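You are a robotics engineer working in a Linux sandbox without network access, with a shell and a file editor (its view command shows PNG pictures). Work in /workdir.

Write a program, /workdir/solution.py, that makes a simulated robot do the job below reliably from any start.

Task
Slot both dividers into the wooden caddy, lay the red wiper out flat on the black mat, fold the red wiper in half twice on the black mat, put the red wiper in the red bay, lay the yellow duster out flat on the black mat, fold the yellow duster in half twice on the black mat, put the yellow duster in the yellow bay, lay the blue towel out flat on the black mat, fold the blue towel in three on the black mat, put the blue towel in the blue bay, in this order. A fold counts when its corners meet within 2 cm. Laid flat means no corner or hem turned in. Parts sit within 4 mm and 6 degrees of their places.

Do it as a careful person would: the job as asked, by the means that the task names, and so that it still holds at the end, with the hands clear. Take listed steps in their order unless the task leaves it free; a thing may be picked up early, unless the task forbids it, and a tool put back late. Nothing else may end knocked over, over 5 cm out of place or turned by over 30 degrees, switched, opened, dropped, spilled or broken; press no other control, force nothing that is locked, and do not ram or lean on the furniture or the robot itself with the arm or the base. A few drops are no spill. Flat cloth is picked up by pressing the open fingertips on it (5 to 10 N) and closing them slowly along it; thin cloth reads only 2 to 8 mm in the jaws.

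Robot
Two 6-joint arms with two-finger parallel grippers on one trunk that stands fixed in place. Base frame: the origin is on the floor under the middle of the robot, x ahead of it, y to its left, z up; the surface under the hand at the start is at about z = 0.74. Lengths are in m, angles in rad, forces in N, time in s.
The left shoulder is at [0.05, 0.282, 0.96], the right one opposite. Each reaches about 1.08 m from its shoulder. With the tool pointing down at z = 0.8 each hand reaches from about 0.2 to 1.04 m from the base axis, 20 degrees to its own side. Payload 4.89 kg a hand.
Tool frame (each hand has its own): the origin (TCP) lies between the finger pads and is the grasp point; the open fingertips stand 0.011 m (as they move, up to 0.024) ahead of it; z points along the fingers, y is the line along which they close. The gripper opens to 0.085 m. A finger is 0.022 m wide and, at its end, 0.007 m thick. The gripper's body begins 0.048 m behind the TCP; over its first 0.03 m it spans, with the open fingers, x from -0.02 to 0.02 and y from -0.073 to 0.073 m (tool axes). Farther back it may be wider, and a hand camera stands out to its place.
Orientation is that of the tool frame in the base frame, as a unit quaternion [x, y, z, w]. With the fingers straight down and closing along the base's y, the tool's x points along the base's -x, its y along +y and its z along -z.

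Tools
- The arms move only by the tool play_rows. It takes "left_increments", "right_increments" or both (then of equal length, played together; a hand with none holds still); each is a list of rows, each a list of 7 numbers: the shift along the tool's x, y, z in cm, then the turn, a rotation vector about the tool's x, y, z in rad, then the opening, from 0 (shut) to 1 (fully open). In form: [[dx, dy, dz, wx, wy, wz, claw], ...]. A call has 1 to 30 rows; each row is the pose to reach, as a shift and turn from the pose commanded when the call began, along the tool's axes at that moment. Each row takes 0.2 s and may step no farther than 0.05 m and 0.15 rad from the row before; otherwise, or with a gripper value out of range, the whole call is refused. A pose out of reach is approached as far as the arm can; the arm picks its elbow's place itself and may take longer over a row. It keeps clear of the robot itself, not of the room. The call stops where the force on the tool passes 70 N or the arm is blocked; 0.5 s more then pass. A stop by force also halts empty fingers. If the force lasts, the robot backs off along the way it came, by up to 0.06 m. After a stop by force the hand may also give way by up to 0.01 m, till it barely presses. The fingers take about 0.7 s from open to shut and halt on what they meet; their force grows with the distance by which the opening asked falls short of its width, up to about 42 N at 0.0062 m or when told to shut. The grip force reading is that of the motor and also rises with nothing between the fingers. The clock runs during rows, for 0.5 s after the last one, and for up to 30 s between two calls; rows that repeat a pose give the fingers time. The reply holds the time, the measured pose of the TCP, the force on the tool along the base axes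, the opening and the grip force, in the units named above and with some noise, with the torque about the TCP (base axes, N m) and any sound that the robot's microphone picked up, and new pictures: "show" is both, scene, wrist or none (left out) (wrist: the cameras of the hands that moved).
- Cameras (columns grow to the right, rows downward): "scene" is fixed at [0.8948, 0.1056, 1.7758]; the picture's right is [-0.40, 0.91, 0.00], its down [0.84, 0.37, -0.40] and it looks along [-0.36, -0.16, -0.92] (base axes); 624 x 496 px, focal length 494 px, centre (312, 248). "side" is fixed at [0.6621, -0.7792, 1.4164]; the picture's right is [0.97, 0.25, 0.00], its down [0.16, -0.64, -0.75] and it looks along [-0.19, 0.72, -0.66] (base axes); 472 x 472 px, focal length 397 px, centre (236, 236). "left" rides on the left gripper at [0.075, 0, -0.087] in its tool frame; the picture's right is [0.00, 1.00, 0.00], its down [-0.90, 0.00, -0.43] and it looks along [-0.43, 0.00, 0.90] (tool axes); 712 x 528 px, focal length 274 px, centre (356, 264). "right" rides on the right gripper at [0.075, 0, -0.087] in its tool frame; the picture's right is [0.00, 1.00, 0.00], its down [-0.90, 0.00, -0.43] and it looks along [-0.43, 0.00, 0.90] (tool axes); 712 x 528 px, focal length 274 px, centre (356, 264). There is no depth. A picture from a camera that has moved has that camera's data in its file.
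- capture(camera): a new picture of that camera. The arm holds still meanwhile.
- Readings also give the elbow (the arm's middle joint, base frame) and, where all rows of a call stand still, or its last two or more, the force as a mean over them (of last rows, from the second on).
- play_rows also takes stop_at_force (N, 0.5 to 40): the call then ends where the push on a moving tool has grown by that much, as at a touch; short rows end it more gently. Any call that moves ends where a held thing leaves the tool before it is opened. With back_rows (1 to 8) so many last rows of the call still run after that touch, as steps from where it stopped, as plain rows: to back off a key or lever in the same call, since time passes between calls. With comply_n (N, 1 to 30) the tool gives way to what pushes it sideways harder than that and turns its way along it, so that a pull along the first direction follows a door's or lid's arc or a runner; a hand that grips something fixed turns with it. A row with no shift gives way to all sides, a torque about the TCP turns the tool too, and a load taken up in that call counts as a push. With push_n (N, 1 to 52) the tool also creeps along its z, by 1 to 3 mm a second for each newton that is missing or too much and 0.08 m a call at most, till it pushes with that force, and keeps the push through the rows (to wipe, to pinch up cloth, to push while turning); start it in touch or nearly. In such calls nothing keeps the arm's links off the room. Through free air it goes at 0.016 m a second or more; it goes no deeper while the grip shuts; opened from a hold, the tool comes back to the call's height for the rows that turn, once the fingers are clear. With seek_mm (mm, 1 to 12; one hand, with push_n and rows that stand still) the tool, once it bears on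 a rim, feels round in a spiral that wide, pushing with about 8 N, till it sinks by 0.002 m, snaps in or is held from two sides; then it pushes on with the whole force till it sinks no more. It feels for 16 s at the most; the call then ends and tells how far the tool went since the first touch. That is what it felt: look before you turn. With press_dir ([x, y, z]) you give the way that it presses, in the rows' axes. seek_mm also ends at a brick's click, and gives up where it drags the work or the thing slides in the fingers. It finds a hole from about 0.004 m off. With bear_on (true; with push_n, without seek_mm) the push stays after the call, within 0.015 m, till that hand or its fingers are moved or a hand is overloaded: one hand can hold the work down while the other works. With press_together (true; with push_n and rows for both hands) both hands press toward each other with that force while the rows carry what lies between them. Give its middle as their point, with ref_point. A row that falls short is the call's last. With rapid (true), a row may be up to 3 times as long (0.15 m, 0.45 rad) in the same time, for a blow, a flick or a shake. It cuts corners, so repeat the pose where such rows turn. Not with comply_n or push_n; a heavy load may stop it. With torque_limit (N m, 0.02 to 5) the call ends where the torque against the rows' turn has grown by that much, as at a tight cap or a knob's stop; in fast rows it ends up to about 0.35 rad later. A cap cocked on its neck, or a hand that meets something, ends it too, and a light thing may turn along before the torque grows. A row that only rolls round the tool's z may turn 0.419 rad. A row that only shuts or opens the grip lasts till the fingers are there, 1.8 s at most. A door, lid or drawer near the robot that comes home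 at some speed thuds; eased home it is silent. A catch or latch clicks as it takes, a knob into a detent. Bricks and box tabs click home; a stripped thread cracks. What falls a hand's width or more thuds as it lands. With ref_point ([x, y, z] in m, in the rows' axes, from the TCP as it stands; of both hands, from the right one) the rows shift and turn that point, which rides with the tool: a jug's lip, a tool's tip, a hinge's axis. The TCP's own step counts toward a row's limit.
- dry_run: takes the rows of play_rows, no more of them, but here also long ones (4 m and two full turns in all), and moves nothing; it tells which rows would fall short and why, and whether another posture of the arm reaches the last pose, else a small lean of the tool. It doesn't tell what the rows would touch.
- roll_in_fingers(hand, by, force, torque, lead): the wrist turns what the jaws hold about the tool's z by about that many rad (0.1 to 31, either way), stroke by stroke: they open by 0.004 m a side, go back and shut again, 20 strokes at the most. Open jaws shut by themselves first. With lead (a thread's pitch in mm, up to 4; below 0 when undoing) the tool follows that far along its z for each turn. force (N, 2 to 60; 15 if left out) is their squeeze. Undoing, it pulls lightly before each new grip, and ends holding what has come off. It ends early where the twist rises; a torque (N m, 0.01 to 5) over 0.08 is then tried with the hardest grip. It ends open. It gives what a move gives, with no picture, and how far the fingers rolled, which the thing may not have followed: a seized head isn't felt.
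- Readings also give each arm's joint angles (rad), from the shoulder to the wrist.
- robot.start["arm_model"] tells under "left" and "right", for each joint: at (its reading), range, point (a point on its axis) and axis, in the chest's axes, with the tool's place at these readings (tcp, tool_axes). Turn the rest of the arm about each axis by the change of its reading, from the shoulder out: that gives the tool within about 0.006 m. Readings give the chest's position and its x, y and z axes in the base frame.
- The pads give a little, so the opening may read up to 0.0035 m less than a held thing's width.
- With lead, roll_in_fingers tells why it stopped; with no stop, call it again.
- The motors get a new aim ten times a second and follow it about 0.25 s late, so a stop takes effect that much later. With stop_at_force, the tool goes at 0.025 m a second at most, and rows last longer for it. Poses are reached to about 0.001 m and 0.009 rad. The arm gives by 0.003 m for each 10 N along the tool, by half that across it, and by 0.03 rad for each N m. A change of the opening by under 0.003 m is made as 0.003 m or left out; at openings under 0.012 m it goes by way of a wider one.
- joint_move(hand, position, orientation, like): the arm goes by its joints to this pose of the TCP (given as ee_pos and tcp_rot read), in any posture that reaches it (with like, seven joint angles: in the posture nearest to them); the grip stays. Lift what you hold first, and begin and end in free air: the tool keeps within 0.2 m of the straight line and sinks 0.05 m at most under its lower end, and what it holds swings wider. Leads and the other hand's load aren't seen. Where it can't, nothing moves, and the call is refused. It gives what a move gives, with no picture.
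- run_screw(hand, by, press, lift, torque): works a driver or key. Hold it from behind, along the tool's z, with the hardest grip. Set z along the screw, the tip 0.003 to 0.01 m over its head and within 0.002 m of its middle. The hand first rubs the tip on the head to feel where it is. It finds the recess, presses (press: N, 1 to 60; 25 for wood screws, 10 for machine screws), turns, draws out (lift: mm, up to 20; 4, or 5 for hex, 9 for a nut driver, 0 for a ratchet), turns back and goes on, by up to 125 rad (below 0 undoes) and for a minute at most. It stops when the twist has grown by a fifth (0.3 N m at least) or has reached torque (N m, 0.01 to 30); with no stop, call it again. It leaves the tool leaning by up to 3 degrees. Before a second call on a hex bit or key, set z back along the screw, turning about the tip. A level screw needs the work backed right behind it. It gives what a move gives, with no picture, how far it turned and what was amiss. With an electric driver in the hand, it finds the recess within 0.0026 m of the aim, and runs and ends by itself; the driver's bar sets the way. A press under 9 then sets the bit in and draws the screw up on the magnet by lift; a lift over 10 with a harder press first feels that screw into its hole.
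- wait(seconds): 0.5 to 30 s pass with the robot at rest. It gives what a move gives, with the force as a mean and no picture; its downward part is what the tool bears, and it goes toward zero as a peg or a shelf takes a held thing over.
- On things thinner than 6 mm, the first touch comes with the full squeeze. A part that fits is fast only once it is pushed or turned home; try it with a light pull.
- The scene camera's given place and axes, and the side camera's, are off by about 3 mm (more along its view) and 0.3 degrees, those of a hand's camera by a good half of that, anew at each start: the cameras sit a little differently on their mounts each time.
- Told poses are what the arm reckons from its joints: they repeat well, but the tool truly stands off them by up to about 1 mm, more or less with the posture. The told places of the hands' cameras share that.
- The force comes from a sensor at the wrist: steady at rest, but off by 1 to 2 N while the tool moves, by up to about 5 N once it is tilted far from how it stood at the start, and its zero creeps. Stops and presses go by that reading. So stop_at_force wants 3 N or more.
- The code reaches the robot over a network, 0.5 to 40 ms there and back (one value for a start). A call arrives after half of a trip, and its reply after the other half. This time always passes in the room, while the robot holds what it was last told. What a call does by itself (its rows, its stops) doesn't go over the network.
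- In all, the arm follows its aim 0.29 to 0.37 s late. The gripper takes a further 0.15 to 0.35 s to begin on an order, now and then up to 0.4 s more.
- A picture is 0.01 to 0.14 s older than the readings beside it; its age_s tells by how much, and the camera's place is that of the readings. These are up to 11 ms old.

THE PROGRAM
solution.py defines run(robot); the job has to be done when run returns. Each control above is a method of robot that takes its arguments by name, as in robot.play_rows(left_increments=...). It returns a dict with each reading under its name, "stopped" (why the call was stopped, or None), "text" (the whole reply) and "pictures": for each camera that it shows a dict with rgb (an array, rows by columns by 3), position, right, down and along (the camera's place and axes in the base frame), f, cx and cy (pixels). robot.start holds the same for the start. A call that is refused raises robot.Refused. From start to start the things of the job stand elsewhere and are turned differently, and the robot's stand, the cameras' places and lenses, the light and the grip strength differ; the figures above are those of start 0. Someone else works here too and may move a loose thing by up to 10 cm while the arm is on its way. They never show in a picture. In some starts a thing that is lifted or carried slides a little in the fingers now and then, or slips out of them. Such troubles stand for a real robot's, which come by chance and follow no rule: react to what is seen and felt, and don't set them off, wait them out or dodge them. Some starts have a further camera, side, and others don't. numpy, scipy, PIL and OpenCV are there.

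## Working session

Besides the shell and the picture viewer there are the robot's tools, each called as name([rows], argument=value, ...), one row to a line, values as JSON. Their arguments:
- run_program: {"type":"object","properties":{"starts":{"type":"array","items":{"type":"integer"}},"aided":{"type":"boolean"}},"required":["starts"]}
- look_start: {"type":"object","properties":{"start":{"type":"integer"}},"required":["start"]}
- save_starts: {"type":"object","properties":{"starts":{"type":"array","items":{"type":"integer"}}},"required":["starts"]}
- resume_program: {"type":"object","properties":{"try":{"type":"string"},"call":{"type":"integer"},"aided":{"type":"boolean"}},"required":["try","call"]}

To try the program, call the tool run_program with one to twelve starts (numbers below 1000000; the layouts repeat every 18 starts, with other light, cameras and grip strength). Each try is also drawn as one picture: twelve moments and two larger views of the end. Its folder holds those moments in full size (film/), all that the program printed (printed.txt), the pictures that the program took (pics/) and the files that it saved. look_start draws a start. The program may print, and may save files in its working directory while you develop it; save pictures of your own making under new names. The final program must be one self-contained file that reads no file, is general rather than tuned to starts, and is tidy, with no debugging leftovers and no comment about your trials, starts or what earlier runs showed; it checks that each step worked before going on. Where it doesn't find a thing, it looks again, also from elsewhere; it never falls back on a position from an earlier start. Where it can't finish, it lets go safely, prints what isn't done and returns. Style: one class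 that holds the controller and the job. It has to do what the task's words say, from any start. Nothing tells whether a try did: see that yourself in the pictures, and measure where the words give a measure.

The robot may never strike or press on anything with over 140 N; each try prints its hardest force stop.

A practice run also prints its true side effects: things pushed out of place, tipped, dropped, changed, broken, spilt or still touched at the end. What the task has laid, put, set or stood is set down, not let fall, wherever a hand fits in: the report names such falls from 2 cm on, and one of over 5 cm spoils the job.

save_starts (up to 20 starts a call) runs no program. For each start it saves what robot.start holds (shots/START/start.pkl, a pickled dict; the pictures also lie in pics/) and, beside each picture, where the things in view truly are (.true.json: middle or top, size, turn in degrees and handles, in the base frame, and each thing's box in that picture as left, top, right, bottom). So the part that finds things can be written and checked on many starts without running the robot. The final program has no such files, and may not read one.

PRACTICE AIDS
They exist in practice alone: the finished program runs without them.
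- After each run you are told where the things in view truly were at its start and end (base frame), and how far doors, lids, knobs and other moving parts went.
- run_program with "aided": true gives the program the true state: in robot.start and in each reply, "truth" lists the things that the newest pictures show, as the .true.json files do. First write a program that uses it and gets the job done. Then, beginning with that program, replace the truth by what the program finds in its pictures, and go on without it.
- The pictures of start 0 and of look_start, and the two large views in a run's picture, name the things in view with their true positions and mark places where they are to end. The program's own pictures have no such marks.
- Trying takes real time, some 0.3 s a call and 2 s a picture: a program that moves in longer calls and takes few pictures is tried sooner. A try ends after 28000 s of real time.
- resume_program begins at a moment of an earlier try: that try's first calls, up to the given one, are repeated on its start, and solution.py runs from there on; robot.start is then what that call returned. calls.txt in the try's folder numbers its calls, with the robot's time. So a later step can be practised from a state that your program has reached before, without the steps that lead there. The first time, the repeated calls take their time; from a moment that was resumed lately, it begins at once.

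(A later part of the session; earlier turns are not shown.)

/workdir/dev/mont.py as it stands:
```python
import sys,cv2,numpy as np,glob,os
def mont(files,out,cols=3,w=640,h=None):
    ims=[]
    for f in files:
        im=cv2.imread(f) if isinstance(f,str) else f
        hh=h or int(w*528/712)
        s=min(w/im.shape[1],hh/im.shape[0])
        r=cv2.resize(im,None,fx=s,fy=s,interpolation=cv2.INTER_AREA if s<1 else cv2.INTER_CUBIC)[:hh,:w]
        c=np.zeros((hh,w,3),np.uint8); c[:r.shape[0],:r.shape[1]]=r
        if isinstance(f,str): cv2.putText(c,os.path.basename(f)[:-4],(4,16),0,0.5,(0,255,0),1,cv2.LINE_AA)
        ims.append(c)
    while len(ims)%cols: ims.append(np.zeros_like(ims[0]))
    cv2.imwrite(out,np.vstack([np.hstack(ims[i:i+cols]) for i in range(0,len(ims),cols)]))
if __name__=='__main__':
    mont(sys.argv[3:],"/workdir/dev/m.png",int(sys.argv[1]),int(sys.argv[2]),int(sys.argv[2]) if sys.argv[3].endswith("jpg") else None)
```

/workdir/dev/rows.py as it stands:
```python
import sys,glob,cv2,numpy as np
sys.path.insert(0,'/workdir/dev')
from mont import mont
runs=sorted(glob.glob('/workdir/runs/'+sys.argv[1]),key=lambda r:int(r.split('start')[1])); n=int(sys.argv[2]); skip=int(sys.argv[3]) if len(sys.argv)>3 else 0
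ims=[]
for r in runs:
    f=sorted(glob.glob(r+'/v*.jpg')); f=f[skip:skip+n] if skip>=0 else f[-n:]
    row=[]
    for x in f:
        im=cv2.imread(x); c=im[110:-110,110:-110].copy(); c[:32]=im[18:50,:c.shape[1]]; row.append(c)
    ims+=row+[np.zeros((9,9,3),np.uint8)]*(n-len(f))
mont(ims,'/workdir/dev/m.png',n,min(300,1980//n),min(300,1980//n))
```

run_program(starts=[0,1,2,3,4,5,6,7,8,9,10,11], aided=true)

```text
start 0: the program ran to its end; ended at 183 s after 89 calls; force stops 0; side effects: none; picture: runs/010_start0/film.png
truly, at the start (base frame, m): long divider middle [0.747, -0.226, 0.772], turned -93.0 degrees; short divider middle [0.707, -0.224, 0.772], turned -93.0 degrees; red wiper middle [0.679, 0.157, 0.757], its own corners [[0.66, 0.254, 0.741], [0.626, 0.16, 0.741], [0.69, 0.133, 0.756], [0.663, 0.202, 0.76]], 22% lying open; black mat top [0.412, 0.125, 0.744], turned -90.0 degrees; red bay top [0.372, -0.155, 0.746], turned -90.0 degrees; yellow duster middle [0.84, 0.041, 0.757], its own corners [[0.856, 0.148, 0.744], [0.843, 0.069, 0.741], [0.777, -0.064, 0.741], [0.908, 0.047, 0.741]], 27% lying open; yellow bay top [0.562, -0.155, 0.746], turned -90.0 degrees; blue towel middle [0.606, 0.414, 0.757], its own corners [[0.647, 0.501, 0.741], [0.653, 0.398, 0.741], [0.601, 0.326, 0.741], [0.5, 0.364, 0.741]], 27% lying open; blue bay top [0.467, -0.31, 0.746], turned -90.0 degrees; wooden caddy middle [0.467, -0.225, 0.762], turned -90.0 degrees; divider rest middle [0.727, -0.225, 0.752], turned -93.0 degrees; red scrap tray middle [0.627, 0.565, 0.756], turned -90.0 degrees
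truly, at the end (base frame, m): long divider middle [0.747, -0.226, 0.772], turned -93.0 degrees; short divider middle [0.707, -0.224, 0.772], turned -93.0 degrees; red wiper middle [0.406, 0.221, 0.753], its own corners [[0.349, 0.325, 0.741], [0.555, 0.198, 0.748], [0.498, 0.252, 0.759], [0.324, 0.234, 0.753]], 44% lying open; black mat top [0.412, 0.125, 0.744], turned -90.0 degrees; red bay top [0.372, -0.155, 0.746], turned -90.0 degrees; yellow duster middle [0.84, 0.041, 0.757], its own corners [[0.856, 0.148, 0.744], [0.843, 0.069, 0.741], [0.777, -0.064, 0.741], [0.908, 0.047, 0.741]], 27% lying open; yellow bay top [0.562, -0.155, 0.746], turned -90.0 degrees; blue towel middle [0.606, 0.414, 0.757], its own corners [[0.647, 0.501, 0.741], [0.653, 0.398, 0.741], [0.601, 0.326, 0.741], [0.5, 0.364, 0.741]], 27% lying open; blue bay top [0.467, -0.31, 0.746], turned -90.0 degrees; wooden caddy middle [0.467, -0.225, 0.762], turned -90.0 degrees; divider rest middle [0.727, -0.225, 0.752], turned -93.0 degrees; short stitching lock middle [0.622, -0.54, 0.748], turned -96.0 degrees

start 1: the program ran to its end; ended at 156 s after 83 calls; force stops 0; side effects: none; picture: runs/010_start1/film.png
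truly, at the start (base frame, m): long divider middle [0.806, -0.235, 0.772], turned -95.0 degrees; short divider middle [0.766, -0.232, 0.772], turned -95.0 degrees; red wiper middle [0.73, -0.007, 0.757], its own corners [[0.682, 0.086, 0.741], [0.691, -0.011, 0.741], [0.792, -0.046, 0.741], [0.757, 0.059, 0.741]], 25% lying open; black mat top [0.462, 0.025, 0.744], turned -90.0 degrees; red bay top [0.422, -0.255, 0.746], turned -90.0 degrees; yellow duster middle [0.959, 0.036, 0.754], its own corners [[0.949, 0.148, 0.745], [0.959, 0.052, 0.741], [0.945, -0.09, 0.741], [1.03, 0.049, 0.741]], 26% lying open; yellow bay top [0.612, -0.255, 0.746], turned -90.0 degrees; blue towel middle [0.72, 0.284, 0.754], its own corners [[0.732, 0.382, 0.741], [0.773, 0.289, 0.741], [0.73, 0.195, 0.741], [0.595, 0.231, 0.741]], 33% lying open; blue bay top [0.517, -0.41, 0.746], turned -90.0 degrees; wooden caddy middle [0.517, -0.325, 0.762], turned -90.0 degrees; divider rest middle [0.786, -0.234, 0.752], turned -95.0 degrees
truly, at the end (base frame, m): long divider middle [0.806, -0.235, 0.772], turned -95.0 degrees; short divider middle [0.766, -0.232, 0.772], turned -95.0 degrees; red wiper middle [0.729, -0.007, 0.756], its own corners [[0.682, 0.086, 0.741], [0.691, -0.011, 0.741], [0.793, -0.047, 0.741], [0.759, 0.055, 0.741]], 24% lying open; black mat top [0.462, 0.025, 0.744], turned -90.0 degrees; red bay top [0.422, -0.255, 0.746], turned -90.0 degrees; yellow duster middle [0.395, 0.035, 0.751], its own corners [[0.332, 0.161, 0.756], [0.503, 0.087, 0.745], [0.354, -0.116, 0.745], [0.438, -0.042, 0.747]], 42% lying open; yellow bay top [0.612, -0.255, 0.746], turned -90.0 degrees; blue towel middle [0.72, 0.284, 0.754], its own corners [[0.732, 0.382, 0.741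], [0.773, 0.289, 0.741], [0.73, 0.195, 0.741], [0.595, 0.231, 0.741]], 33% lying open; blue bay top [0.517, -0.41, 0.746], turned -90.0 degrees; wooden caddy middle [0.517, -0.325, 0.762], turned -90.0 degrees; divider rest middle [0.786, -0.234, 0.752], turned -95.0 degrees; short stitching lock middle [0.672, -0.64, 0.748], turned -96.0 degrees

start 2: the program ran to its end; ended at 204 s after 99 calls; force stops 0; side effects: none; picture: runs/010_start2/film.png
truly, at the start (base frame, m): long divider middle [0.865, -0.258, 0.772], turned -88.0 degrees; short divider middle [0.825, -0.259, 0.772], turned -88.0 degrees; red wiper middle [0.769, 0.092, 0.758], its own corners [[0.74, 0.187, 0.756], [0.711, 0.093, 0.741], [0.817, 0.056, 0.741], [0.773, 0.172, 0.741]], 27% lying open; black mat top [0.512, 0.075, 0.744], turned -90.0 degrees; red bay top [0.472, -0.205, 0.746], turned -90.0 degrees; yellow duster middle [0.967, 0.114, 0.754], its own corners [[0.963, 0.228, 0.741], [0.952, 0.137, 0.74], [0.959, -0.035, 0.741], [0.984, 0.149, 0.75]], 25% lying open; yellow bay top [0.662, -0.205, 0.746], turned -90.0 degrees; blue towel middle [0.684, 0.349, 0.756], its own corners [[0.716, 0.425, 0.741], [0.714, 0.32, 0.741], [0.681, 0.248, 0.741], [0.562, 0.387, 0.742]], 35% lying open; blue bay top [0.567, -0.36, 0.746], turned -90.0 degrees; wooden caddy middle [0.567, -0.275, 0.762], turned -90.0 degrees; red scrap tray middle [0.727, 0.515, 0.756], turned -90.0 degrees; divider rest middle [0.845, -0.259, 0.752], turned -88.0 degrees; blue impeller middle [0.677, 0.64, 0.758], turned -78.0 degrees
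truly, at the end (base frame, m): long divider middle [0.865, -0.258, 0.772], turned -88.0 degrees; short divider middle [0.825, -0.259, 0.772], turned -88.0 degrees; red wiper middle [0.769, 0.092, 0.758], its own corners [[0.74, 0.187, 0.756], [0.711, 0.093, 0.741], [0.817, 0.056, 0.741], [0.773, 0.172, 0.741]], 27% lying open; black mat top [0.512, 0.075, 0.744], turned -90.0 degrees; red bay top [0.472, -0.205, 0.746], turned -90.0 degrees; yellow duster middle [0.967, 0.114, 0.754], its own corners [[0.963, 0.228, 0.741], [0.952, 0.137, 0.74], [0.959, -0.035, 0.741], [0.984, 0.149, 0.75]], 25% lying open; yellow bay top [0.662, -0.205, 0.746], turned -90.0 degrees; blue towel middle [0.46, 0.076, 0.75], its own corners [[0.431, 0.252, 0.748], [0.553, 0.117, 0.753], [0.452, -0.11, 0.754], [0.473, 0.066, 0.745]], 58% lying open; blue bay top [0.567, -0.36, 0.746], turned -90.0 degrees; wooden caddy middle [0.567, -0.275, 0.762], turned -90.0 degrees; divider rest middle [0.845, -0.259, 0.752], turned -88.0 degrees; short stitching lock middle [0.722, -0.59, 0.748], turned -96.0 degrees

start 3: the program ran to its end; ended at 198 s after 98 calls; force stops 0; side effects: none; picture: runs/010_start3/film.png
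truly, at the start (base frame, m): long divider middle [0.759, -0.328, 0.772], turned -72.0 degrees; short divider middle [0.721, -0.34, 0.772], turned -72.0 degrees; red wiper middle [0.678, 0.01, 0.754], its own corners [[0.61, 0.095, 0.741], [0.616, 0.013, 0.741], [0.701, -0.025, 0.741], [0.677, 0.074, 0.745]], 30% lying open; black mat top [0.412, 0.025, 0.744], turned -90.0 degrees; red bay top [0.372, -0.255, 0.746], turned -90.0 degrees; yellow duster middle [0.821, 0.035, 0.753], its own corners [[0.815, 0.149, 0.743], [0.803, 0.058, 0.74], [0.768, -0.093, 0.741], [0.904, 0.06, 0.741]], 32% lying open; yellow bay top [0.562, -0.255, 0.746], turned -90.0 degrees; blue towel middle [0.629, 0.283, 0.758], its own corners [[0.653, 0.384, 0.741], [0.683, 0.272, 0.741], [0.654, 0.191, 0.741], [0.504, 0.235, 0.741]], 33% lying open; blue bay top [0.467, -0.41, 0.746], turned -90.0 degrees; wooden caddy middle [0.467, -0.325, 0.762], turned -90.0 degrees; divider rest middle [0.74, -0.334, 0.752], turned -72.0 degrees; red scrap tray middle [0.627, 0.465, 0.756], turned -90.0 degrees
truly, at the end (base frame, m): long divider middle [0.759, -0.328, 0.772], turned -72.0 degrees; short divider middle [0.721, -0.34, 0.772], turned -72.0 degrees; red wiper middle [0.431, -0.003, 0.756], its own corners [[0.444, 0.026, 0.745], [0.419, -0.162, 0.758], [0.408, -0.007, 0.749], [0.433, 0.163, 0.745]], 50% lying open; black mat top [0.412, 0.025, 0.744], turned -90.0 degrees; red bay top [0.372, -0.255, 0.746], turned -90.0 degrees; yellow duster middle [0.821, 0.035, 0.753], its own corners [[0.815, 0.149, 0.743], [0.803, 0.058, 0.74], [0.768, -0.093, 0.741], [0.904, 0.06, 0.741]], 32% lying open; yellow bay top [0.562, -0.255, 0.746], turned -90.0 degrees; blue towel middle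 [0.629, 0.283, 0.758], its own corners [[0.653, 0.384, 0.741], [0.683, 0.272, 0.741], [0.654, 0.191, 0.741], [0.504, 0.235, 0.741]], 33% lying open; blue bay top [0.467, -0.41, 0.746], turned -90.0 degrees; wooden caddy middle [0.467, -0.325, 0.762], turned -90.0 degrees; divider rest middle [0.74, -0.334, 0.752], turned -72.0 degrees; short stitching lock middle [0.622, -0.64, 0.748], turned -96.0 degrees

start 4: the program ran to its end; ended at 167 s after 78 calls; force stops 0; side effects: none; picture: runs/010_start4/film.png
truly, at the start (base frame, m): long divider middle [0.807, -0.296, 0.772], turned -84.0 degrees; short divider middle [0.767, -0.3, 0.772], turned -84.0 degrees; red wiper middle [0.713, 0.046, 0.756], its own corners [[0.658, 0.137, 0.741], [0.666, 0.048, 0.741], [0.756, 0.022, 0.741], [0.737, 0.111, 0.743]], 22% lying open; black mat top [0.462, 0.025, 0.744], turned -90.0 degrees; red bay top [0.422, -0.255, 0.746], turned -90.0 degrees; yellow duster middle [0.926, 0.032, 0.754], its own corners [[0.902, 0.147, 0.741], [0.901, 0.059, 0.741], [0.915, -0.089, 0.741], [1.004, 0.055, 0.741]], 30% lying open; yellow bay top [0.612, -0.255, 0.746], turned -90.0 degrees; blue towel middle [0.677, 0.297, 0.757], its own corners [[0.746, 0.383, 0.741], [0.731, 0.27, 0.741], [0.674, 0.212, 0.741], [0.557, 0.255, 0.741]], 30% lying open; blue bay top [0.517, -0.41, 0.746], turned -90.0 degrees; divider rest middle [0.787, -0.298, 0.752], turned -84.0 degrees; wooden caddy middle [0.517, -0.325, 0.762], turned -90.0 degrees; short stitching lock middle [0.672, -0.64, 0.748], turned -96.0 degrees; long stitching lock middle [0.802, -0.64, 0.748], turned -87.0 degrees; long stitching lock middle [0.672, -0.69, 0.748], turned -90.0 degrees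; medium stitching lock middle [0.802, -0.69, 0.748], turned -93.0 degrees
truly, at the end (base frame, m): long divider middle [0.807, -0.296, 0.772], turned -84.0 degrees; short divider middle [0.767, -0.3, 0.772], turned -84.0 degrees; red wiper middle [0.712, 0.045, 0.755], its own corners [[0.658, 0.136, 0.741], [0.666, 0.048, 0.741], [0.753, 0.013, 0.741], [0.738, 0.111, 0.743]], 22% lying open; black mat top [0.462, 0.025, 0.744], turned -90.0 degrees; red bay top [0.422, -0.255, 0.746], turned -90.0 degrees; yellow duster middle [0.455, 0.216, 0.756], its own corners [[0.476, 0.127, 0.745], [0.431, 0.179, 0.752], [0.456, 0.221, 0.762], [0.344, 0.203, 0.741]], 28% lying open; yellow bay top [0.612, -0.255, 0.746], turned -90.0 degrees; blue towel middle [0.677, 0.297, 0.757], its own corners [[0.746, 0.383, 0.741], [0.731, 0.27, 0.741], [0.674, 0.212, 0.741], [0.557, 0.255, 0.741]], 30% lying open; blue bay top [0.517, -0.41, 0.746], turned -90.0 degrees; wooden caddy middle [0.517, -0.325, 0.762], turned -90.0 degrees; divider rest middle [0.787, -0.298, 0.752], turned -84.0 degrees; short stitching lock middle [0.672, -0.64, 0.748], turned -96.0 degrees

start 5: the program ran to its end; ended at 152 s after 76 calls; force stops 0; side effects: none; picture: runs/010_start5/film.png
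truly, at the start (base frame, m): long divider middle [0.761, -0.22, 0.772], turned -88.0 degrees; short divider middle [0.721, -0.221, 0.772], turned -88.0 degrees; red wiper middle [0.653, 0.142, 0.754], its own corners [[0.596, 0.221, 0.741], [0.612, 0.161, 0.741], [0.692, 0.138, 0.763], [0.605, 0.202, 0.748]], 25% lying open; black mat top [0.412, 0.125, 0.744], turned -90.0 degrees; red bay top [0.372, -0.155, 0.746], turned -90.0 degrees; yellow duster middle [0.87, 0.131, 0.754], its own corners [[0.867, 0.245, 0.743], [0.844, 0.157, 0.74], [0.877, -0.004, 0.741], [0.867, 0.17, 0.76]], 21% lying open; yellow bay top [0.562, -0.155, 0.746], turned -90.0 degrees; blue towel middle [0.619, 0.416, 0.759], its own corners [[0.63, 0.484, 0.744], [0.669, 0.4, 0.741], [0.603, 0.33, 0.741], [0.506, 0.376, 0.741]], 27% lying open; blue bay top [0.467, -0.31, 0.746], turned -90.0 degrees; divider rest middle [0.741, -0.221, 0.752], turned -88.0 degrees; wooden caddy middle [0.467, -0.225, 0.762], turned -90.0 degrees; red scrap tray middle [0.627, 0.565, 0.756], turned -90.0 degrees
truly, at the end (base frame, m): long divider middle [0.761, -0.22, 0.772], turned -88.0 degrees; short divider middle [0.721, -0.221, 0.772], turned -88.0 degrees; red wiper middle [0.653, 0.142, 0.754], its own corners [[0.596, 0.221, 0.741], [0.612, 0.161, 0.741], [0.692, 0.138, 0.763], [0.605, 0.202, 0.748]], 25% lying open; black mat top [0.412, 0.125, 0.744], turned -90.0 degrees; red bay top [0.372, -0.155, 0.746], turned -90.0 degrees; yellow duster middle [0.87, 0.131, 0.754], its own corners [[0.867, 0.245, 0.743], [0.844, 0.157, 0.74], [0.877, -0.004, 0.741], [0.867, 0.17, 0.76]], 21% lying open; yellow bay top [0.562, -0.155, 0.746], turned -90.0 degrees; blue towel middle [0.412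, 0.236, 0.751], its own corners [[0.35, 0.077, 0.761], [0.523, 0.167, 0.745], [0.417, 0.304, 0.745], [0.468, 0.204, 0.758]], 50% lying open; blue bay top [0.467, -0.31, 0.746], turned -90.0 degrees; wooden caddy middle [0.467, -0.225, 0.762], turned -90.0 degrees; divider rest middle [0.741, -0.221, 0.752], turned -88.0 degrees; short stitching lock middle [0.622, -0.54, 0.748], turned -96.0 degrees

start 6: the program ran to its end; ended at 164 s after 89 calls; force stops 0; side effects: none; picture: runs/010_start6/film.png
truly, at the start (base frame, m): long divider middle [0.863, -0.186, 0.772], turned -86.0 degrees; short divider middle [0.823, -0.188, 0.772], turned -86.0 degrees; red wiper middle [0.763, 0.116, 0.756], its own corners [[0.716, 0.207, 0.741], [0.713, 0.115, 0.741], [0.804, 0.081, 0.741], [0.779, 0.192, 0.741]], 25% lying open; black mat top [0.512, 0.075, 0.744], turned -90.0 degrees; red bay top [0.472, -0.205, 0.746], turned -90.0 degrees; yellow duster middle [0.978, 0.13, 0.754], its own corners [[0.94, 0.242, 0.741], [0.98, 0.147, 0.74], [0.982, 0.005, 0.741], [1.061, 0.168, 0.741]], 35% lying open; yellow bay top [0.662, -0.205, 0.746], turned -90.0 degrees; blue towel middle [0.725, 0.375, 0.756], its own corners [[0.764, 0.456, 0.741], [0.782, 0.364, 0.742], [0.708, 0.29, 0.741], [0.629, 0.365, 0.741]], 28% lying open; blue bay top [0.567, -0.36, 0.746], turned -90.0 degrees; wooden caddy middle [0.567, -0.275, 0.762], turned -90.0 degrees; red scrap tray middle [0.727, 0.515, 0.756], turned -90.0 degrees; divider rest middle [0.843, -0.187, 0.752], turned -86.0 degrees; short stitching lock middle [0.722, -0.59, 0.748], turned -96.0 degrees; long stitching lock middle [0.722, -0.64, 0.748], turned -90.0 degrees; long stitching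 lock middle [0.852, -0.59, 0.748], turned -87.0 degrees; blue impeller middle [0.677, 0.64, 0.758], turned -78.0 degrees
truly, at the end (base frame, m): long divider middle [0.863, -0.186, 0.772], turned -86.0 degrees; short divider middle [0.823, -0.188, 0.772], turned -86.0 degrees; red wiper middle [0.515, 0.219, 0.753], its own corners [[0.519, 0.075, 0.761], [0.535, 0.153, 0.759], [0.538, 0.267, 0.767], [0.523, 0.166, 0.768]], 35% lying open; black mat top [0.512, 0.075, 0.744], turned -90.0 degrees; red bay top [0.472, -0.205, 0.746], turned -90.0 degrees; yellow duster middle [0.978, 0.13, 0.754], its own corners [[0.94, 0.242, 0.741], [0.98, 0.147, 0.74], [0.982, 0.005, 0.741], [1.061, 0.168, 0.741]], 35% lying open; yellow bay top [0.662, -0.205, 0.746], turned -90.0 degrees; blue towel middle [0.725, 0.375, 0.756], its own corners [[0.764, 0.456, 0.741], [0.782, 0.364, 0.742], [0.708, 0.29, 0.741], [0.629, 0.365, 0.741]], 28% lying open; blue bay top [0.567, -0.36, 0.746], turned -90.0 degrees; wooden caddy middle [0.567, -0.275, 0.762], turned -90.0 degrees; divider rest middle [0.843, -0.187, 0.752], turned -86.0 degrees; short stitching lock middle [0.722, -0.59, 0.748], turned -96.0 degrees

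start 7: the program ran to its end; ended at 227 s after 110 calls; force stops 0; side effects: none; picture: runs/010_start7/film.png
truly, at the start (base frame, m): long divider middle [0.693, -0.311, 0.772], turned -100.0 degrees; short divider middle [0.654, -0.304, 0.772], turned -100.0 degrees; red wiper middle [0.625, -0.038, 0.756], its own corners [[0.586, 0.06, 0.76], [0.564, -0.022, 0.741], [0.666, -0.074, 0.741], [0.629, 0.037, 0.743]], 24% lying open; black mat top [0.362, -0.025, 0.744], turned -90.0 degrees; red bay top [0.322, -0.305, 0.746], turned -90.0 degrees; yellow duster middle [0.802, -0.02, 0.753], its own corners [[0.811, 0.097, 0.741], [0.782, 0.007, 0.74], [0.746, -0.125, 0.741], [0.829, 0.009, 0.778]], 23% lying open; yellow bay top [0.512, -0.305, 0.746], turned -90.0 degrees; blue towel middle [0.586, 0.245, 0.757], its own corners [[0.622, 0.317, 0.741], [0.583, 0.241, 0.741], [0.557, 0.151, 0.741], [0.473, 0.203, 0.741]], 27% lying open; blue bay top [0.417, -0.46, 0.746], turned -90.0 degrees; divider rest middle [0.673, -0.307, 0.752], turned -100.0 degrees; wooden caddy middle [0.417, -0.375, 0.762], turned -90.0 degrees
truly, at the end (base frame, m): long divider middle [0.693, -0.311, 0.772], turned -100.0 degrees; short divider middle [0.654, -0.304, 0.772], turned -100.0 degrees; red wiper middle [0.623, -0.039, 0.755], its own corners [[0.564, 0.052, 0.745], [0.564, -0.022, 0.741], [0.668, -0.079, 0.741], [0.629, 0.036, 0.743]], 26% lying open; black mat top [0.362, -0.025, 0.744], turned -90.0 degrees; red bay top [0.322, -0.305, 0.746], turned -90.0 degrees; yellow duster middle [0.334, -0.145, 0.768], its own corners [[0.406, -0.235, 0.755], [0.351, -0.071, 0.744], [0.285, -0.044, 0.75], [0.336, -0.147, 0.747]], 23%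 lying open; yellow bay top [0.512, -0.305, 0.746], turned -90.0 degrees; blue towel middle [0.586, 0.245, 0.757], its own corners [[0.622, 0.317, 0.741], [0.583, 0.241, 0.741], [0.56, 0.15, 0.741], [0.472, 0.203, 0.741]], 27% lying open; blue bay top [0.417, -0.46, 0.746], turned -90.0 degrees; wooden caddy middle [0.417, -0.375, 0.762], turned -90.0 degrees; divider rest middle [0.673, -0.307, 0.752], turned -100.0 degrees; short stitching lock middle [0.572, -0.69, 0.748], turned -96.0 degrees

start 8: the program ran to its end; ended at 187 s after 96 calls; force stops 0; side effects: none; picture: runs/010_start8/film.png
truly, at the start (base frame, m): long divider middle [0.869, -0.218, 0.772], turned -72.0 degrees; short divider middle [0.831, -0.231, 0.772], turned -72.0 degrees; red wiper middle [0.775, 0.136, 0.758], its own corners [[0.716, 0.223, 0.758], [0.71, 0.139, 0.742], [0.831, 0.101, 0.741], [0.793, 0.208, 0.741]], 24% lying open; black mat top [0.512, 0.125, 0.744], turned -90.0 degrees; red bay top [0.472, -0.155, 0.746], turned -90.0 degrees; yellow duster middle [0.973, 0.147, 0.753], its own corners [[0.956, 0.261, 0.741], [0.949, 0.17, 0.74], [0.94, 0.021, 0.741], [0.976, 0.175, 0.763]], 23% lying open; yellow bay top [0.662, -0.155, 0.746], turned -90.0 degrees; blue towel middle [0.685, 0.417, 0.757], its own corners [[0.704, 0.509, 0.741], [0.726, 0.397, 0.741], [0.666, 0.329, 0.741], [0.572, 0.373, 0.741]], 26% lying open; blue bay top [0.567, -0.31, 0.746], turned -90.0 degrees; long stitching lock middle [0.722, -0.59, 0.748], turned -90.0 degrees; short stitching lock middle [0.722, -0.54, 0.748], turned -96.0 degrees; medium stitching lock middle [0.722, -0.64, 0.748], turned -84.0 degrees; red scrap tray middle [0.727, 0.565,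 0.756], turned -90.0 degrees
truly, at the end (base frame, m): long divider middle [0.869, -0.218, 0.772], turned -72.0 degrees; short divider middle [0.831, -0.231, 0.772], turned -72.0 degrees; red wiper middle [0.775, 0.136, 0.758], its own corners [[0.716, 0.223, 0.758], [0.71, 0.139, 0.742], [0.831, 0.101, 0.741], [0.793, 0.208, 0.741]], 24% lying open; black mat top [0.512, 0.125, 0.744], turned -90.0 degrees; red bay top [0.472, -0.155, 0.746], turned -90.0 degrees; yellow duster middle [0.973, 0.147, 0.753], its own corners [[0.956, 0.261, 0.741], [0.949, 0.17, 0.74], [0.94, 0.021, 0.741], [0.976, 0.175, 0.763]], 23% lying open; yellow bay top [0.662, -0.155, 0.746], turned -90.0 degrees; blue towel middle [0.459, 0.134, 0.75], its own corners [[0.536, 0.14, 0.745], [0.421, 0.242, 0.745], [0.61, 0.12, 0.747], [0.415, -0.04, 0.745]], 59% lying open; blue bay top [0.567, -0.31, 0.746], turned -90.0 degrees; wooden caddy middle [0.567, -0.225, 0.762], turned -90.0 degrees; divider rest middle [0.85, -0.224, 0.752], turned -72.0 degrees; short stitching lock middle [0.722, -0.54, 0.748], turned -96.0 degrees

start 9: the program ran to its end; ended at 184 s after 98 calls; force stops 0; side effects: none; picture: runs/010_start9/film.png
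truly, at the start (base frame, m): long divider middle [0.884, -0.261, 0.772], turned -75.0 degrees; short divider middle [0.845, -0.272, 0.772], turned -75.0 degrees; red wiper middle [0.755, 0.108, 0.756], its own corners [[0.705, 0.199, 0.759], [0.694, 0.117, 0.741], [0.8, 0.088, 0.741], [0.738, 0.187, 0.745]], 21% lying open; black mat top [0.512, 0.075, 0.744], turned -90.0 degrees; red bay top [0.472, -0.205, 0.746], turned -90.0 degrees; yellow duster middle [0.954, 0.109, 0.756], its own corners [[0.992, 0.213, 0.743], [0.954, 0.131, 0.74], [0.879, 0.003, 0.741], [0.961, 0.138, 0.777]], 23% lying open; yellow bay top [0.662, -0.205, 0.746], turned -90.0 degrees; blue towel middle [0.748, 0.371, 0.756], its own corners [[0.781, 0.459, 0.741], [0.807, 0.351, 0.742], [0.753, 0.256, 0.744], [0.641, 0.367, 0.741]], 29% lying open; blue bay top [0.567, -0.36, 0.746], turned -90.0 degrees; wooden caddy middle [0.567, -0.275, 0.762], turned -90.0 degrees; red scrap tray middle [0.727, 0.515, 0.756], turned -90.0 degrees; divider rest middle [0.864, -0.267, 0.752], turned -75.0 degrees
truly, at the end (base frame, m): long divider middle [0.884, -0.261, 0.772], turned -75.0 degrees; short divider middle [0.845, -0.272, 0.772], turned -75.0 degrees; red wiper middle [0.493, -0.039, 0.756], its own corners [[0.463, -0.112, 0.764], [0.541, 0.063, 0.748], [0.37, 0.012, 0.751], [0.438, -0.046, 0.745]], 34% lying open; black mat top [0.512, 0.075, 0.744], turned -90.0 degrees; red bay top [0.472, -0.205, 0.746], turned -90.0 degrees; yellow duster middle [0.954, 0.109, 0.756], its own corners [[0.992, 0.213, 0.743], [0.954, 0.131, 0.74], [0.879, 0.003, 0.741], [0.961, 0.138, 0.777]], 23% lying open; yellow bay top [0.662, -0.205, 0.746], turned -90.0 degrees; blue towel middle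 [0.748, 0.371, 0.756], its own corners [[0.781, 0.459, 0.741], [0.807, 0.351, 0.742], [0.753, 0.256, 0.744], [0.641, 0.367, 0.741]], 29% lying open; blue bay top [0.567, -0.36, 0.746], turned -90.0 degrees; wooden caddy middle [0.567, -0.275, 0.762], turned -90.0 degrees; divider rest middle [0.864, -0.267, 0.752], turned -75.0 degrees; short stitching lock middle [0.722, -0.59, 0.748], turned -96.0 degrees

start 10: the program ran to its end; ended at 137 s after 76 calls; force stops 0; side effects: none; picture: runs/010_start10/film.png
truly, at the start (base frame, m): long divider middle [0.824, -0.187, 0.772], turned -87.0 degrees; short divider middle [0.784, -0.189, 0.772], turned -87.0 degrees; red wiper middle [0.691, 0.103, 0.755], its own corners [[0.633, 0.182, 0.741], [0.649, 0.122, 0.741], [0.756, 0.089, 0.741], [0.638, 0.173, 0.743]], 25% lying open; black mat top [0.462, 0.075, 0.744], turned -90.0 degrees; red bay top [0.422, -0.205, 0.746], turned -90.0 degrees; yellow duster middle [0.893, 0.055, 0.755], its own corners [[0.861, 0.163, 0.744], [0.881, 0.072, 0.74], [0.953, -0.043, 0.741], [0.931, 0.116, 0.741]], 30% lying open; yellow bay top [0.612, -0.205, 0.746], turned -90.0 degrees; blue towel middle [0.706, 0.364, 0.757], its own corners [[0.775, 0.449, 0.741], [0.777, 0.36, 0.741], [0.701, 0.284, 0.741], [0.582, 0.348, 0.741]], 29% lying open; blue bay top [0.517, -0.36, 0.746], turned -90.0 degrees; wooden caddy middle [0.517, -0.275, 0.762], turned -90.0 degrees; red scrap tray middle [0.677, 0.515, 0.756], turned -90.0 degrees; divider rest middle [0.804, -0.188, 0.752], turned -87.0 degrees; cracked impeller middle [0.737, 0.64, 0.758], turned -90.0 degrees; blue impeller middle [0.627, 0.64, 0.758], turned -78.0 degrees
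truly, at the end (base frame, m): long divider middle [0.824, -0.187, 0.772], turned -87.0 degrees; short divider middle [0.784, -0.189, 0.772], turned -87.0 degrees; red wiper middle [0.691, 0.103, 0.754], its own corners [[0.633, 0.182, 0.741], [0.649, 0.122, 0.741], [0.755, 0.089, 0.741], [0.638, 0.173, 0.743]], 25% lying open; black mat top [0.462, 0.075, 0.744], turned -90.0 degrees; red bay top [0.422, -0.205, 0.746], turned -90.0 degrees; yellow duster middle [0.456, 0.01, 0.752], its own corners [[0.372, 0.134, 0.75], [0.556, 0.082, 0.745], [0.536, -0.068, 0.761], [0.521, -0.008, 0.751]], 44% lying open; yellow bay top [0.612, -0.205, 0.746], turned -90.0 degrees; blue towel middle [0.706, 0.364, 0.757], its own corners [[0.775, 0.449, 0.741], [0.777, 0.36, 0.741], [0.701, 0.284, 0.741], [0.582, 0.348, 0.741]], 29% lying open; blue bay top [0.517, -0.36, 0.746], turned -90.0 degrees; wooden caddy middle [0.517, -0.275, 0.762], turned -90.0 degrees; divider rest middle [0.804, -0.188, 0.752], turned -87.0 degrees; short stitching lock middle [0.672, -0.59, 0.748], turned -96.0 degrees

start 11: the program ran to its end; ended at 150 s after 83 calls; force stops 0; side effects: none; picture: runs/010_start11/film.png
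truly, at the start (base frame, m): long divider middle [0.863, -0.236, 0.772], turned -90.0 degrees; short divider middle [0.823, -0.236, 0.772], turned -90.0 degrees; red wiper middle [0.771, 0.062, 0.756], its own corners [[0.714, 0.152, 0.755], [0.718, 0.065, 0.741], [0.816, 0.028, 0.741], [0.743, 0.114, 0.764]], 23% lying open; black mat top [0.512, 0.075, 0.744], turned -90.0 degrees; red bay top [0.472, -0.205, 0.746], turned -90.0 degrees; yellow duster middle [0.967, 0.075, 0.756], its own corners [[0.954, 0.179, 0.741], [0.952, 0.088, 0.741], [0.941, -0.056, 0.741], [1.036, 0.113, 0.741]], 29% lying open; yellow bay top [0.662, -0.205, 0.746], turned -90.0 degrees; blue towel middle [0.729, 0.341, 0.755], its own corners [[0.731, 0.412, 0.748], [0.772, 0.351, 0.742], [0.783, 0.266, 0.741], [0.625, 0.291, 0.741]], 27% lying open; blue bay top [0.567, -0.36, 0.746], turned -90.0 degrees; wooden caddy middle [0.567, -0.275, 0.762], turned -90.0 degrees; divider rest middle [0.843, -0.236, 0.752], turned -90.0 degrees; short stitching lock middle [0.722, -0.59, 0.748], turned -96.0 degrees; red scrap tray middle [0.727, 0.515, 0.756], turned -90.0 degrees
truly, at the end (base frame, m): long divider middle [0.863, -0.236, 0.772], turned -90.0 degrees; short divider middle [0.823, -0.236, 0.772], turned -90.0 degrees; red wiper middle [0.771, 0.062, 0.756], its own corners [[0.714, 0.152, 0.755], [0.718, 0.065, 0.741], [0.816, 0.028, 0.741], [0.743, 0.114, 0.764]], 23% lying open; black mat top [0.512, 0.075, 0.744], turned -90.0 degrees; red bay top [0.472, -0.205, 0.746], turned -90.0 degrees; yellow duster middle [0.967, 0.075, 0.756], its own corners [[0.954, 0.179, 0.741], [0.952, 0.088, 0.741], [0.941, -0.056, 0.741], [1.036, 0.113, 0.741]], 29% lying open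; yellow bay top [0.662, -0.205, 0.746], turned -90.0 degrees; blue towel middle [0.542, 0.136, 0.756], its own corners [[0.621, 0.169, 0.747], [0.536, 0.058, 0.749], [0.466, 0.175, 0.748], [0.522, 0.259, 0.741]], 40% lying open; blue bay top [0.567, -0.36, 0.746], turned -90.0 degrees; wooden caddy middle [0.567, -0.275, 0.762], turned -90.0 degrees; divider rest middle [0.843, -0.236, 0.752], turned -90.0 degrees; short stitching lock middle [0.722, -0.59, 0.748], turned -96.0 degrees
```

```bash
cd /workdir; grep -c STOP runs/010*/log.txt | tr '\n' ' '; grep -h PINCH runs/010*/log.txt | wc -l; grep -E "STOP|PINCH|span" runs/010_start{0,1,2}/log.txt | cut -c16-150 | sed 's/np.float64//g'; python dev/rows.py '010_start[0-5]' 9 0
```

```text
runs/010_start0/log.txt:2 runs/010_start1/log.txt:1 runs/010_start10/log.txt:1 runs/010_start11/log.txt:1 runs/010_start2/log.txt:1 runs/010_start3/log.txt:0 runs/010_start4/log.txt:1 runs/010_start5/log.txt:2 runs/010_start6/log.txt:2 runs/010_start7/log.txt:3 runs/010_start8/log.txt:2 runs/010_start9/log.txt:2 87
/log.txt:  * PINCH [(0.008, 0.0088, 7.1)]
/log.txt:  * PINCH [(0.008, 0.0056, 0.5)]
/log.txt:  * PINCH [(0.008, 0.0112, 22.9)]
/log.txt:  * PINCH [(0.008, 0.0064, 0.1)]
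/log.txt:  * span 0.165 [] -0.6
/log.txt:  * PINCH [(0.008, 0.0068, 0.9), (0.008, 0.0068, 0.6)]
/log.txt:  * span 0.1864 [(0.7), (0.3), (0.7), (1.5)] -0.2
/log.txt:  * PINCH [(0.008, 0.0064, 0.1), (0.008, 0.006, 16.6)]
/log.txt:#62 132.5  | L [0.3424, 0.2121, 1.0004] F[0.1, 0.2, -0.3] o6.4 g0.1 j6 1.087 | R [0.3422, 0.0579, 1.0011] F[-0.3, -0.3, -0.1] 
/log.txt:  * span 0.1542 [] -0.5
/log.txt:  * PINCH [(0.008, 0.0056, 3.5), (0.008, 0.0052, 0.3)]
/log.txt:#83 171.0  | L [0.631, 0.2435, 1.0476] F[0.0, -0.4, -0.5] o5.6 g3.0 j6 -1.225 | R [0.6318, 0.0279, 1.049] F[-0.2, 0.2, -0.1] o
/log.txt:  * span 0.2155 [(-0.3), (0.1), (-0.5), (0.0), (0.7), (0.7), np.fl
/log.txt:  * PINCH [(0.008, 0.0079, 0.5)]
/log.txt:  * PINCH [(0.008, 0.0076, 0.1)]
/log.txt:  * PINCH [(0.008, 0.0072, 0.1)]
/log.txt:#29 57.1  | L [0.4979, 0.0281, 0.8984] F[-0.1, -0.2, -0.5] o7.2 g0.0 j6 -0.728 STOP stopped in row 4 (left hand): the held thi
/log.txt:  * PINCH [(0.008, 0.0068, 0.5)]
/log.txt:  * PINCH [(0.008, 0.0056, 0.2), (0.008, 0.0079, 0.1)]
/log.txt:  * span 0.1829 [(-0.0), (0.5), (1.0), (0.7), (1.1)] -0.1
/log.txt:  * PINCH [(0.008, 0.0104, 6.0), (0.008, 0.0068, 0.4)]
/log.txt:  * span 0.2165 [(0.2), (0.9), (0.6), (-0.1), (-0.3), (0.3), np.fl
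/log.txt:  * PINCH [(0.008, 0.0061, 0.1)]
/log.txt:  * PINCH [(0.008, 0.0071, 0.2)]
/log.txt:  * PINCH [(0.008, 0.0071, 0.6)]
/log.txt:  * PINCH [(0.008, 0.0068, 0.2)]
/log.txt:  * span 0.2902 [] -0.2
/log.txt:  * PINCH [(0.008, 0.0065, 0.7)]
/log.txt:  * PINCH [(0.008, 0.0051, 0.1)]
/log.txt:  * PINCH [(0.008, 0.0054, 0.2)]
/log.txt:  * PINCH [(0.008, 0.0054, 0.0)]
/log.txt:  * span 0.233 [] 0.7
/log.txt:#83 177.3  | L [0.5289, 0.1048, 0.7917] F[-0.5, 0.1, 0.0] o7.5 g0.1 j6 0.749 | R [0.4478, -0.0627, 0.7924] F[-0.1, 0.3, -0.2] 
/log.txt:  * PINCH [(0.008, 0.0075, 0.1), (0.008, 0.0071, 0.1)]
/log.txt:  * span 0.2201 [(0.3), (0.3), (0.8), (0.2), (0.9), (0.8), np.floa
```

View /workdir/dev/m.png

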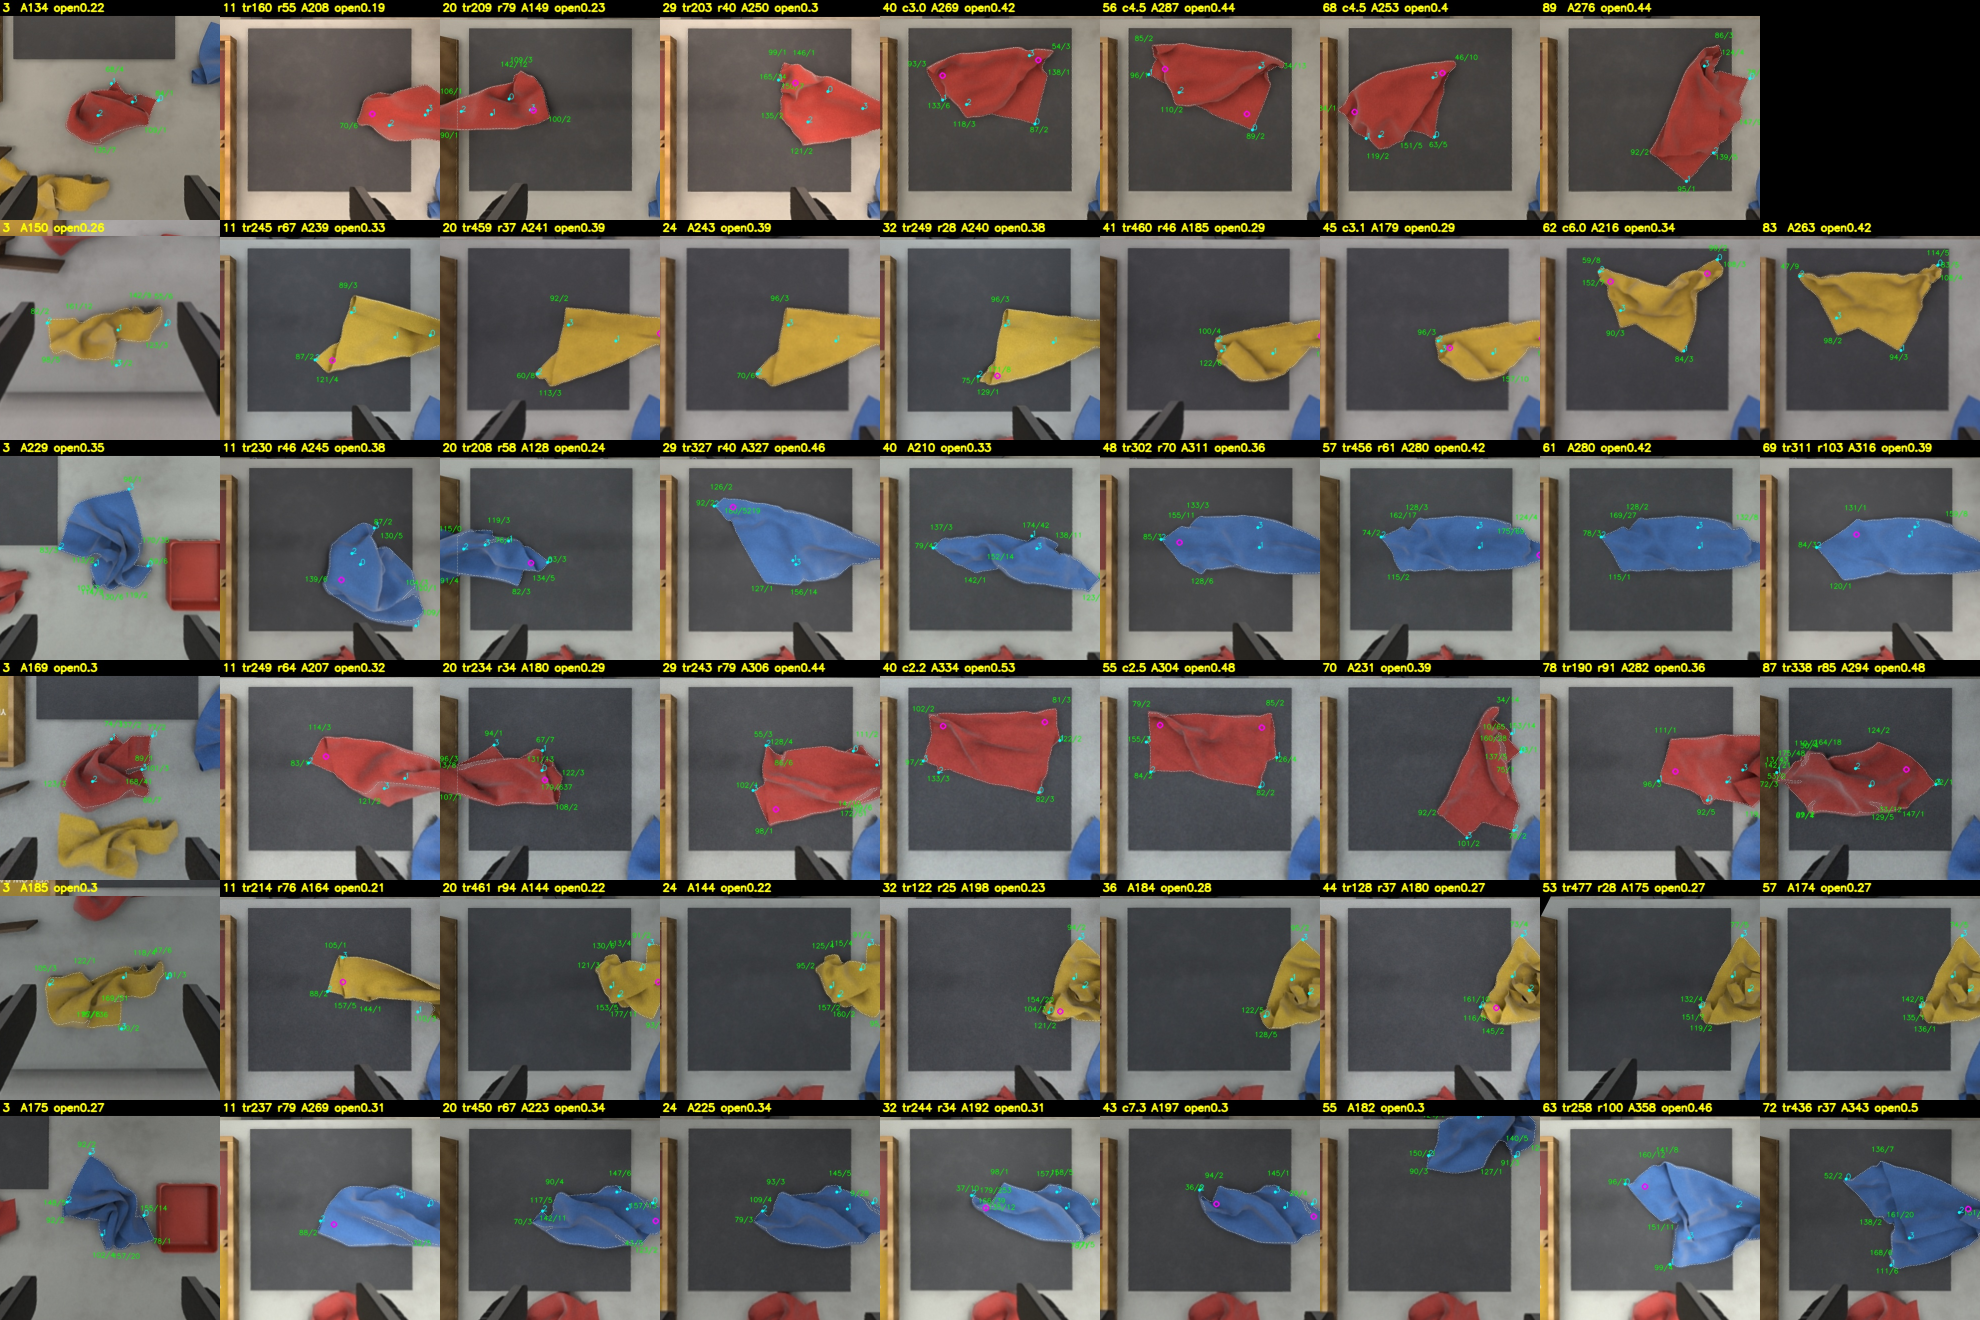

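```bash
cd /workdir; python dev/mont.py 10 196 runs/010_start1/p0*.jpg runs/010_start2/p0*.jpg runs/010_start5/p0*.jpg runs/010_start4/p0*.jpg runs/010_start3/p0*.jpg; cp dev/m.png dev/m2.png;  python dev/rows.py '010_start[6-9]' 9 0
```

```text
(no output)
```

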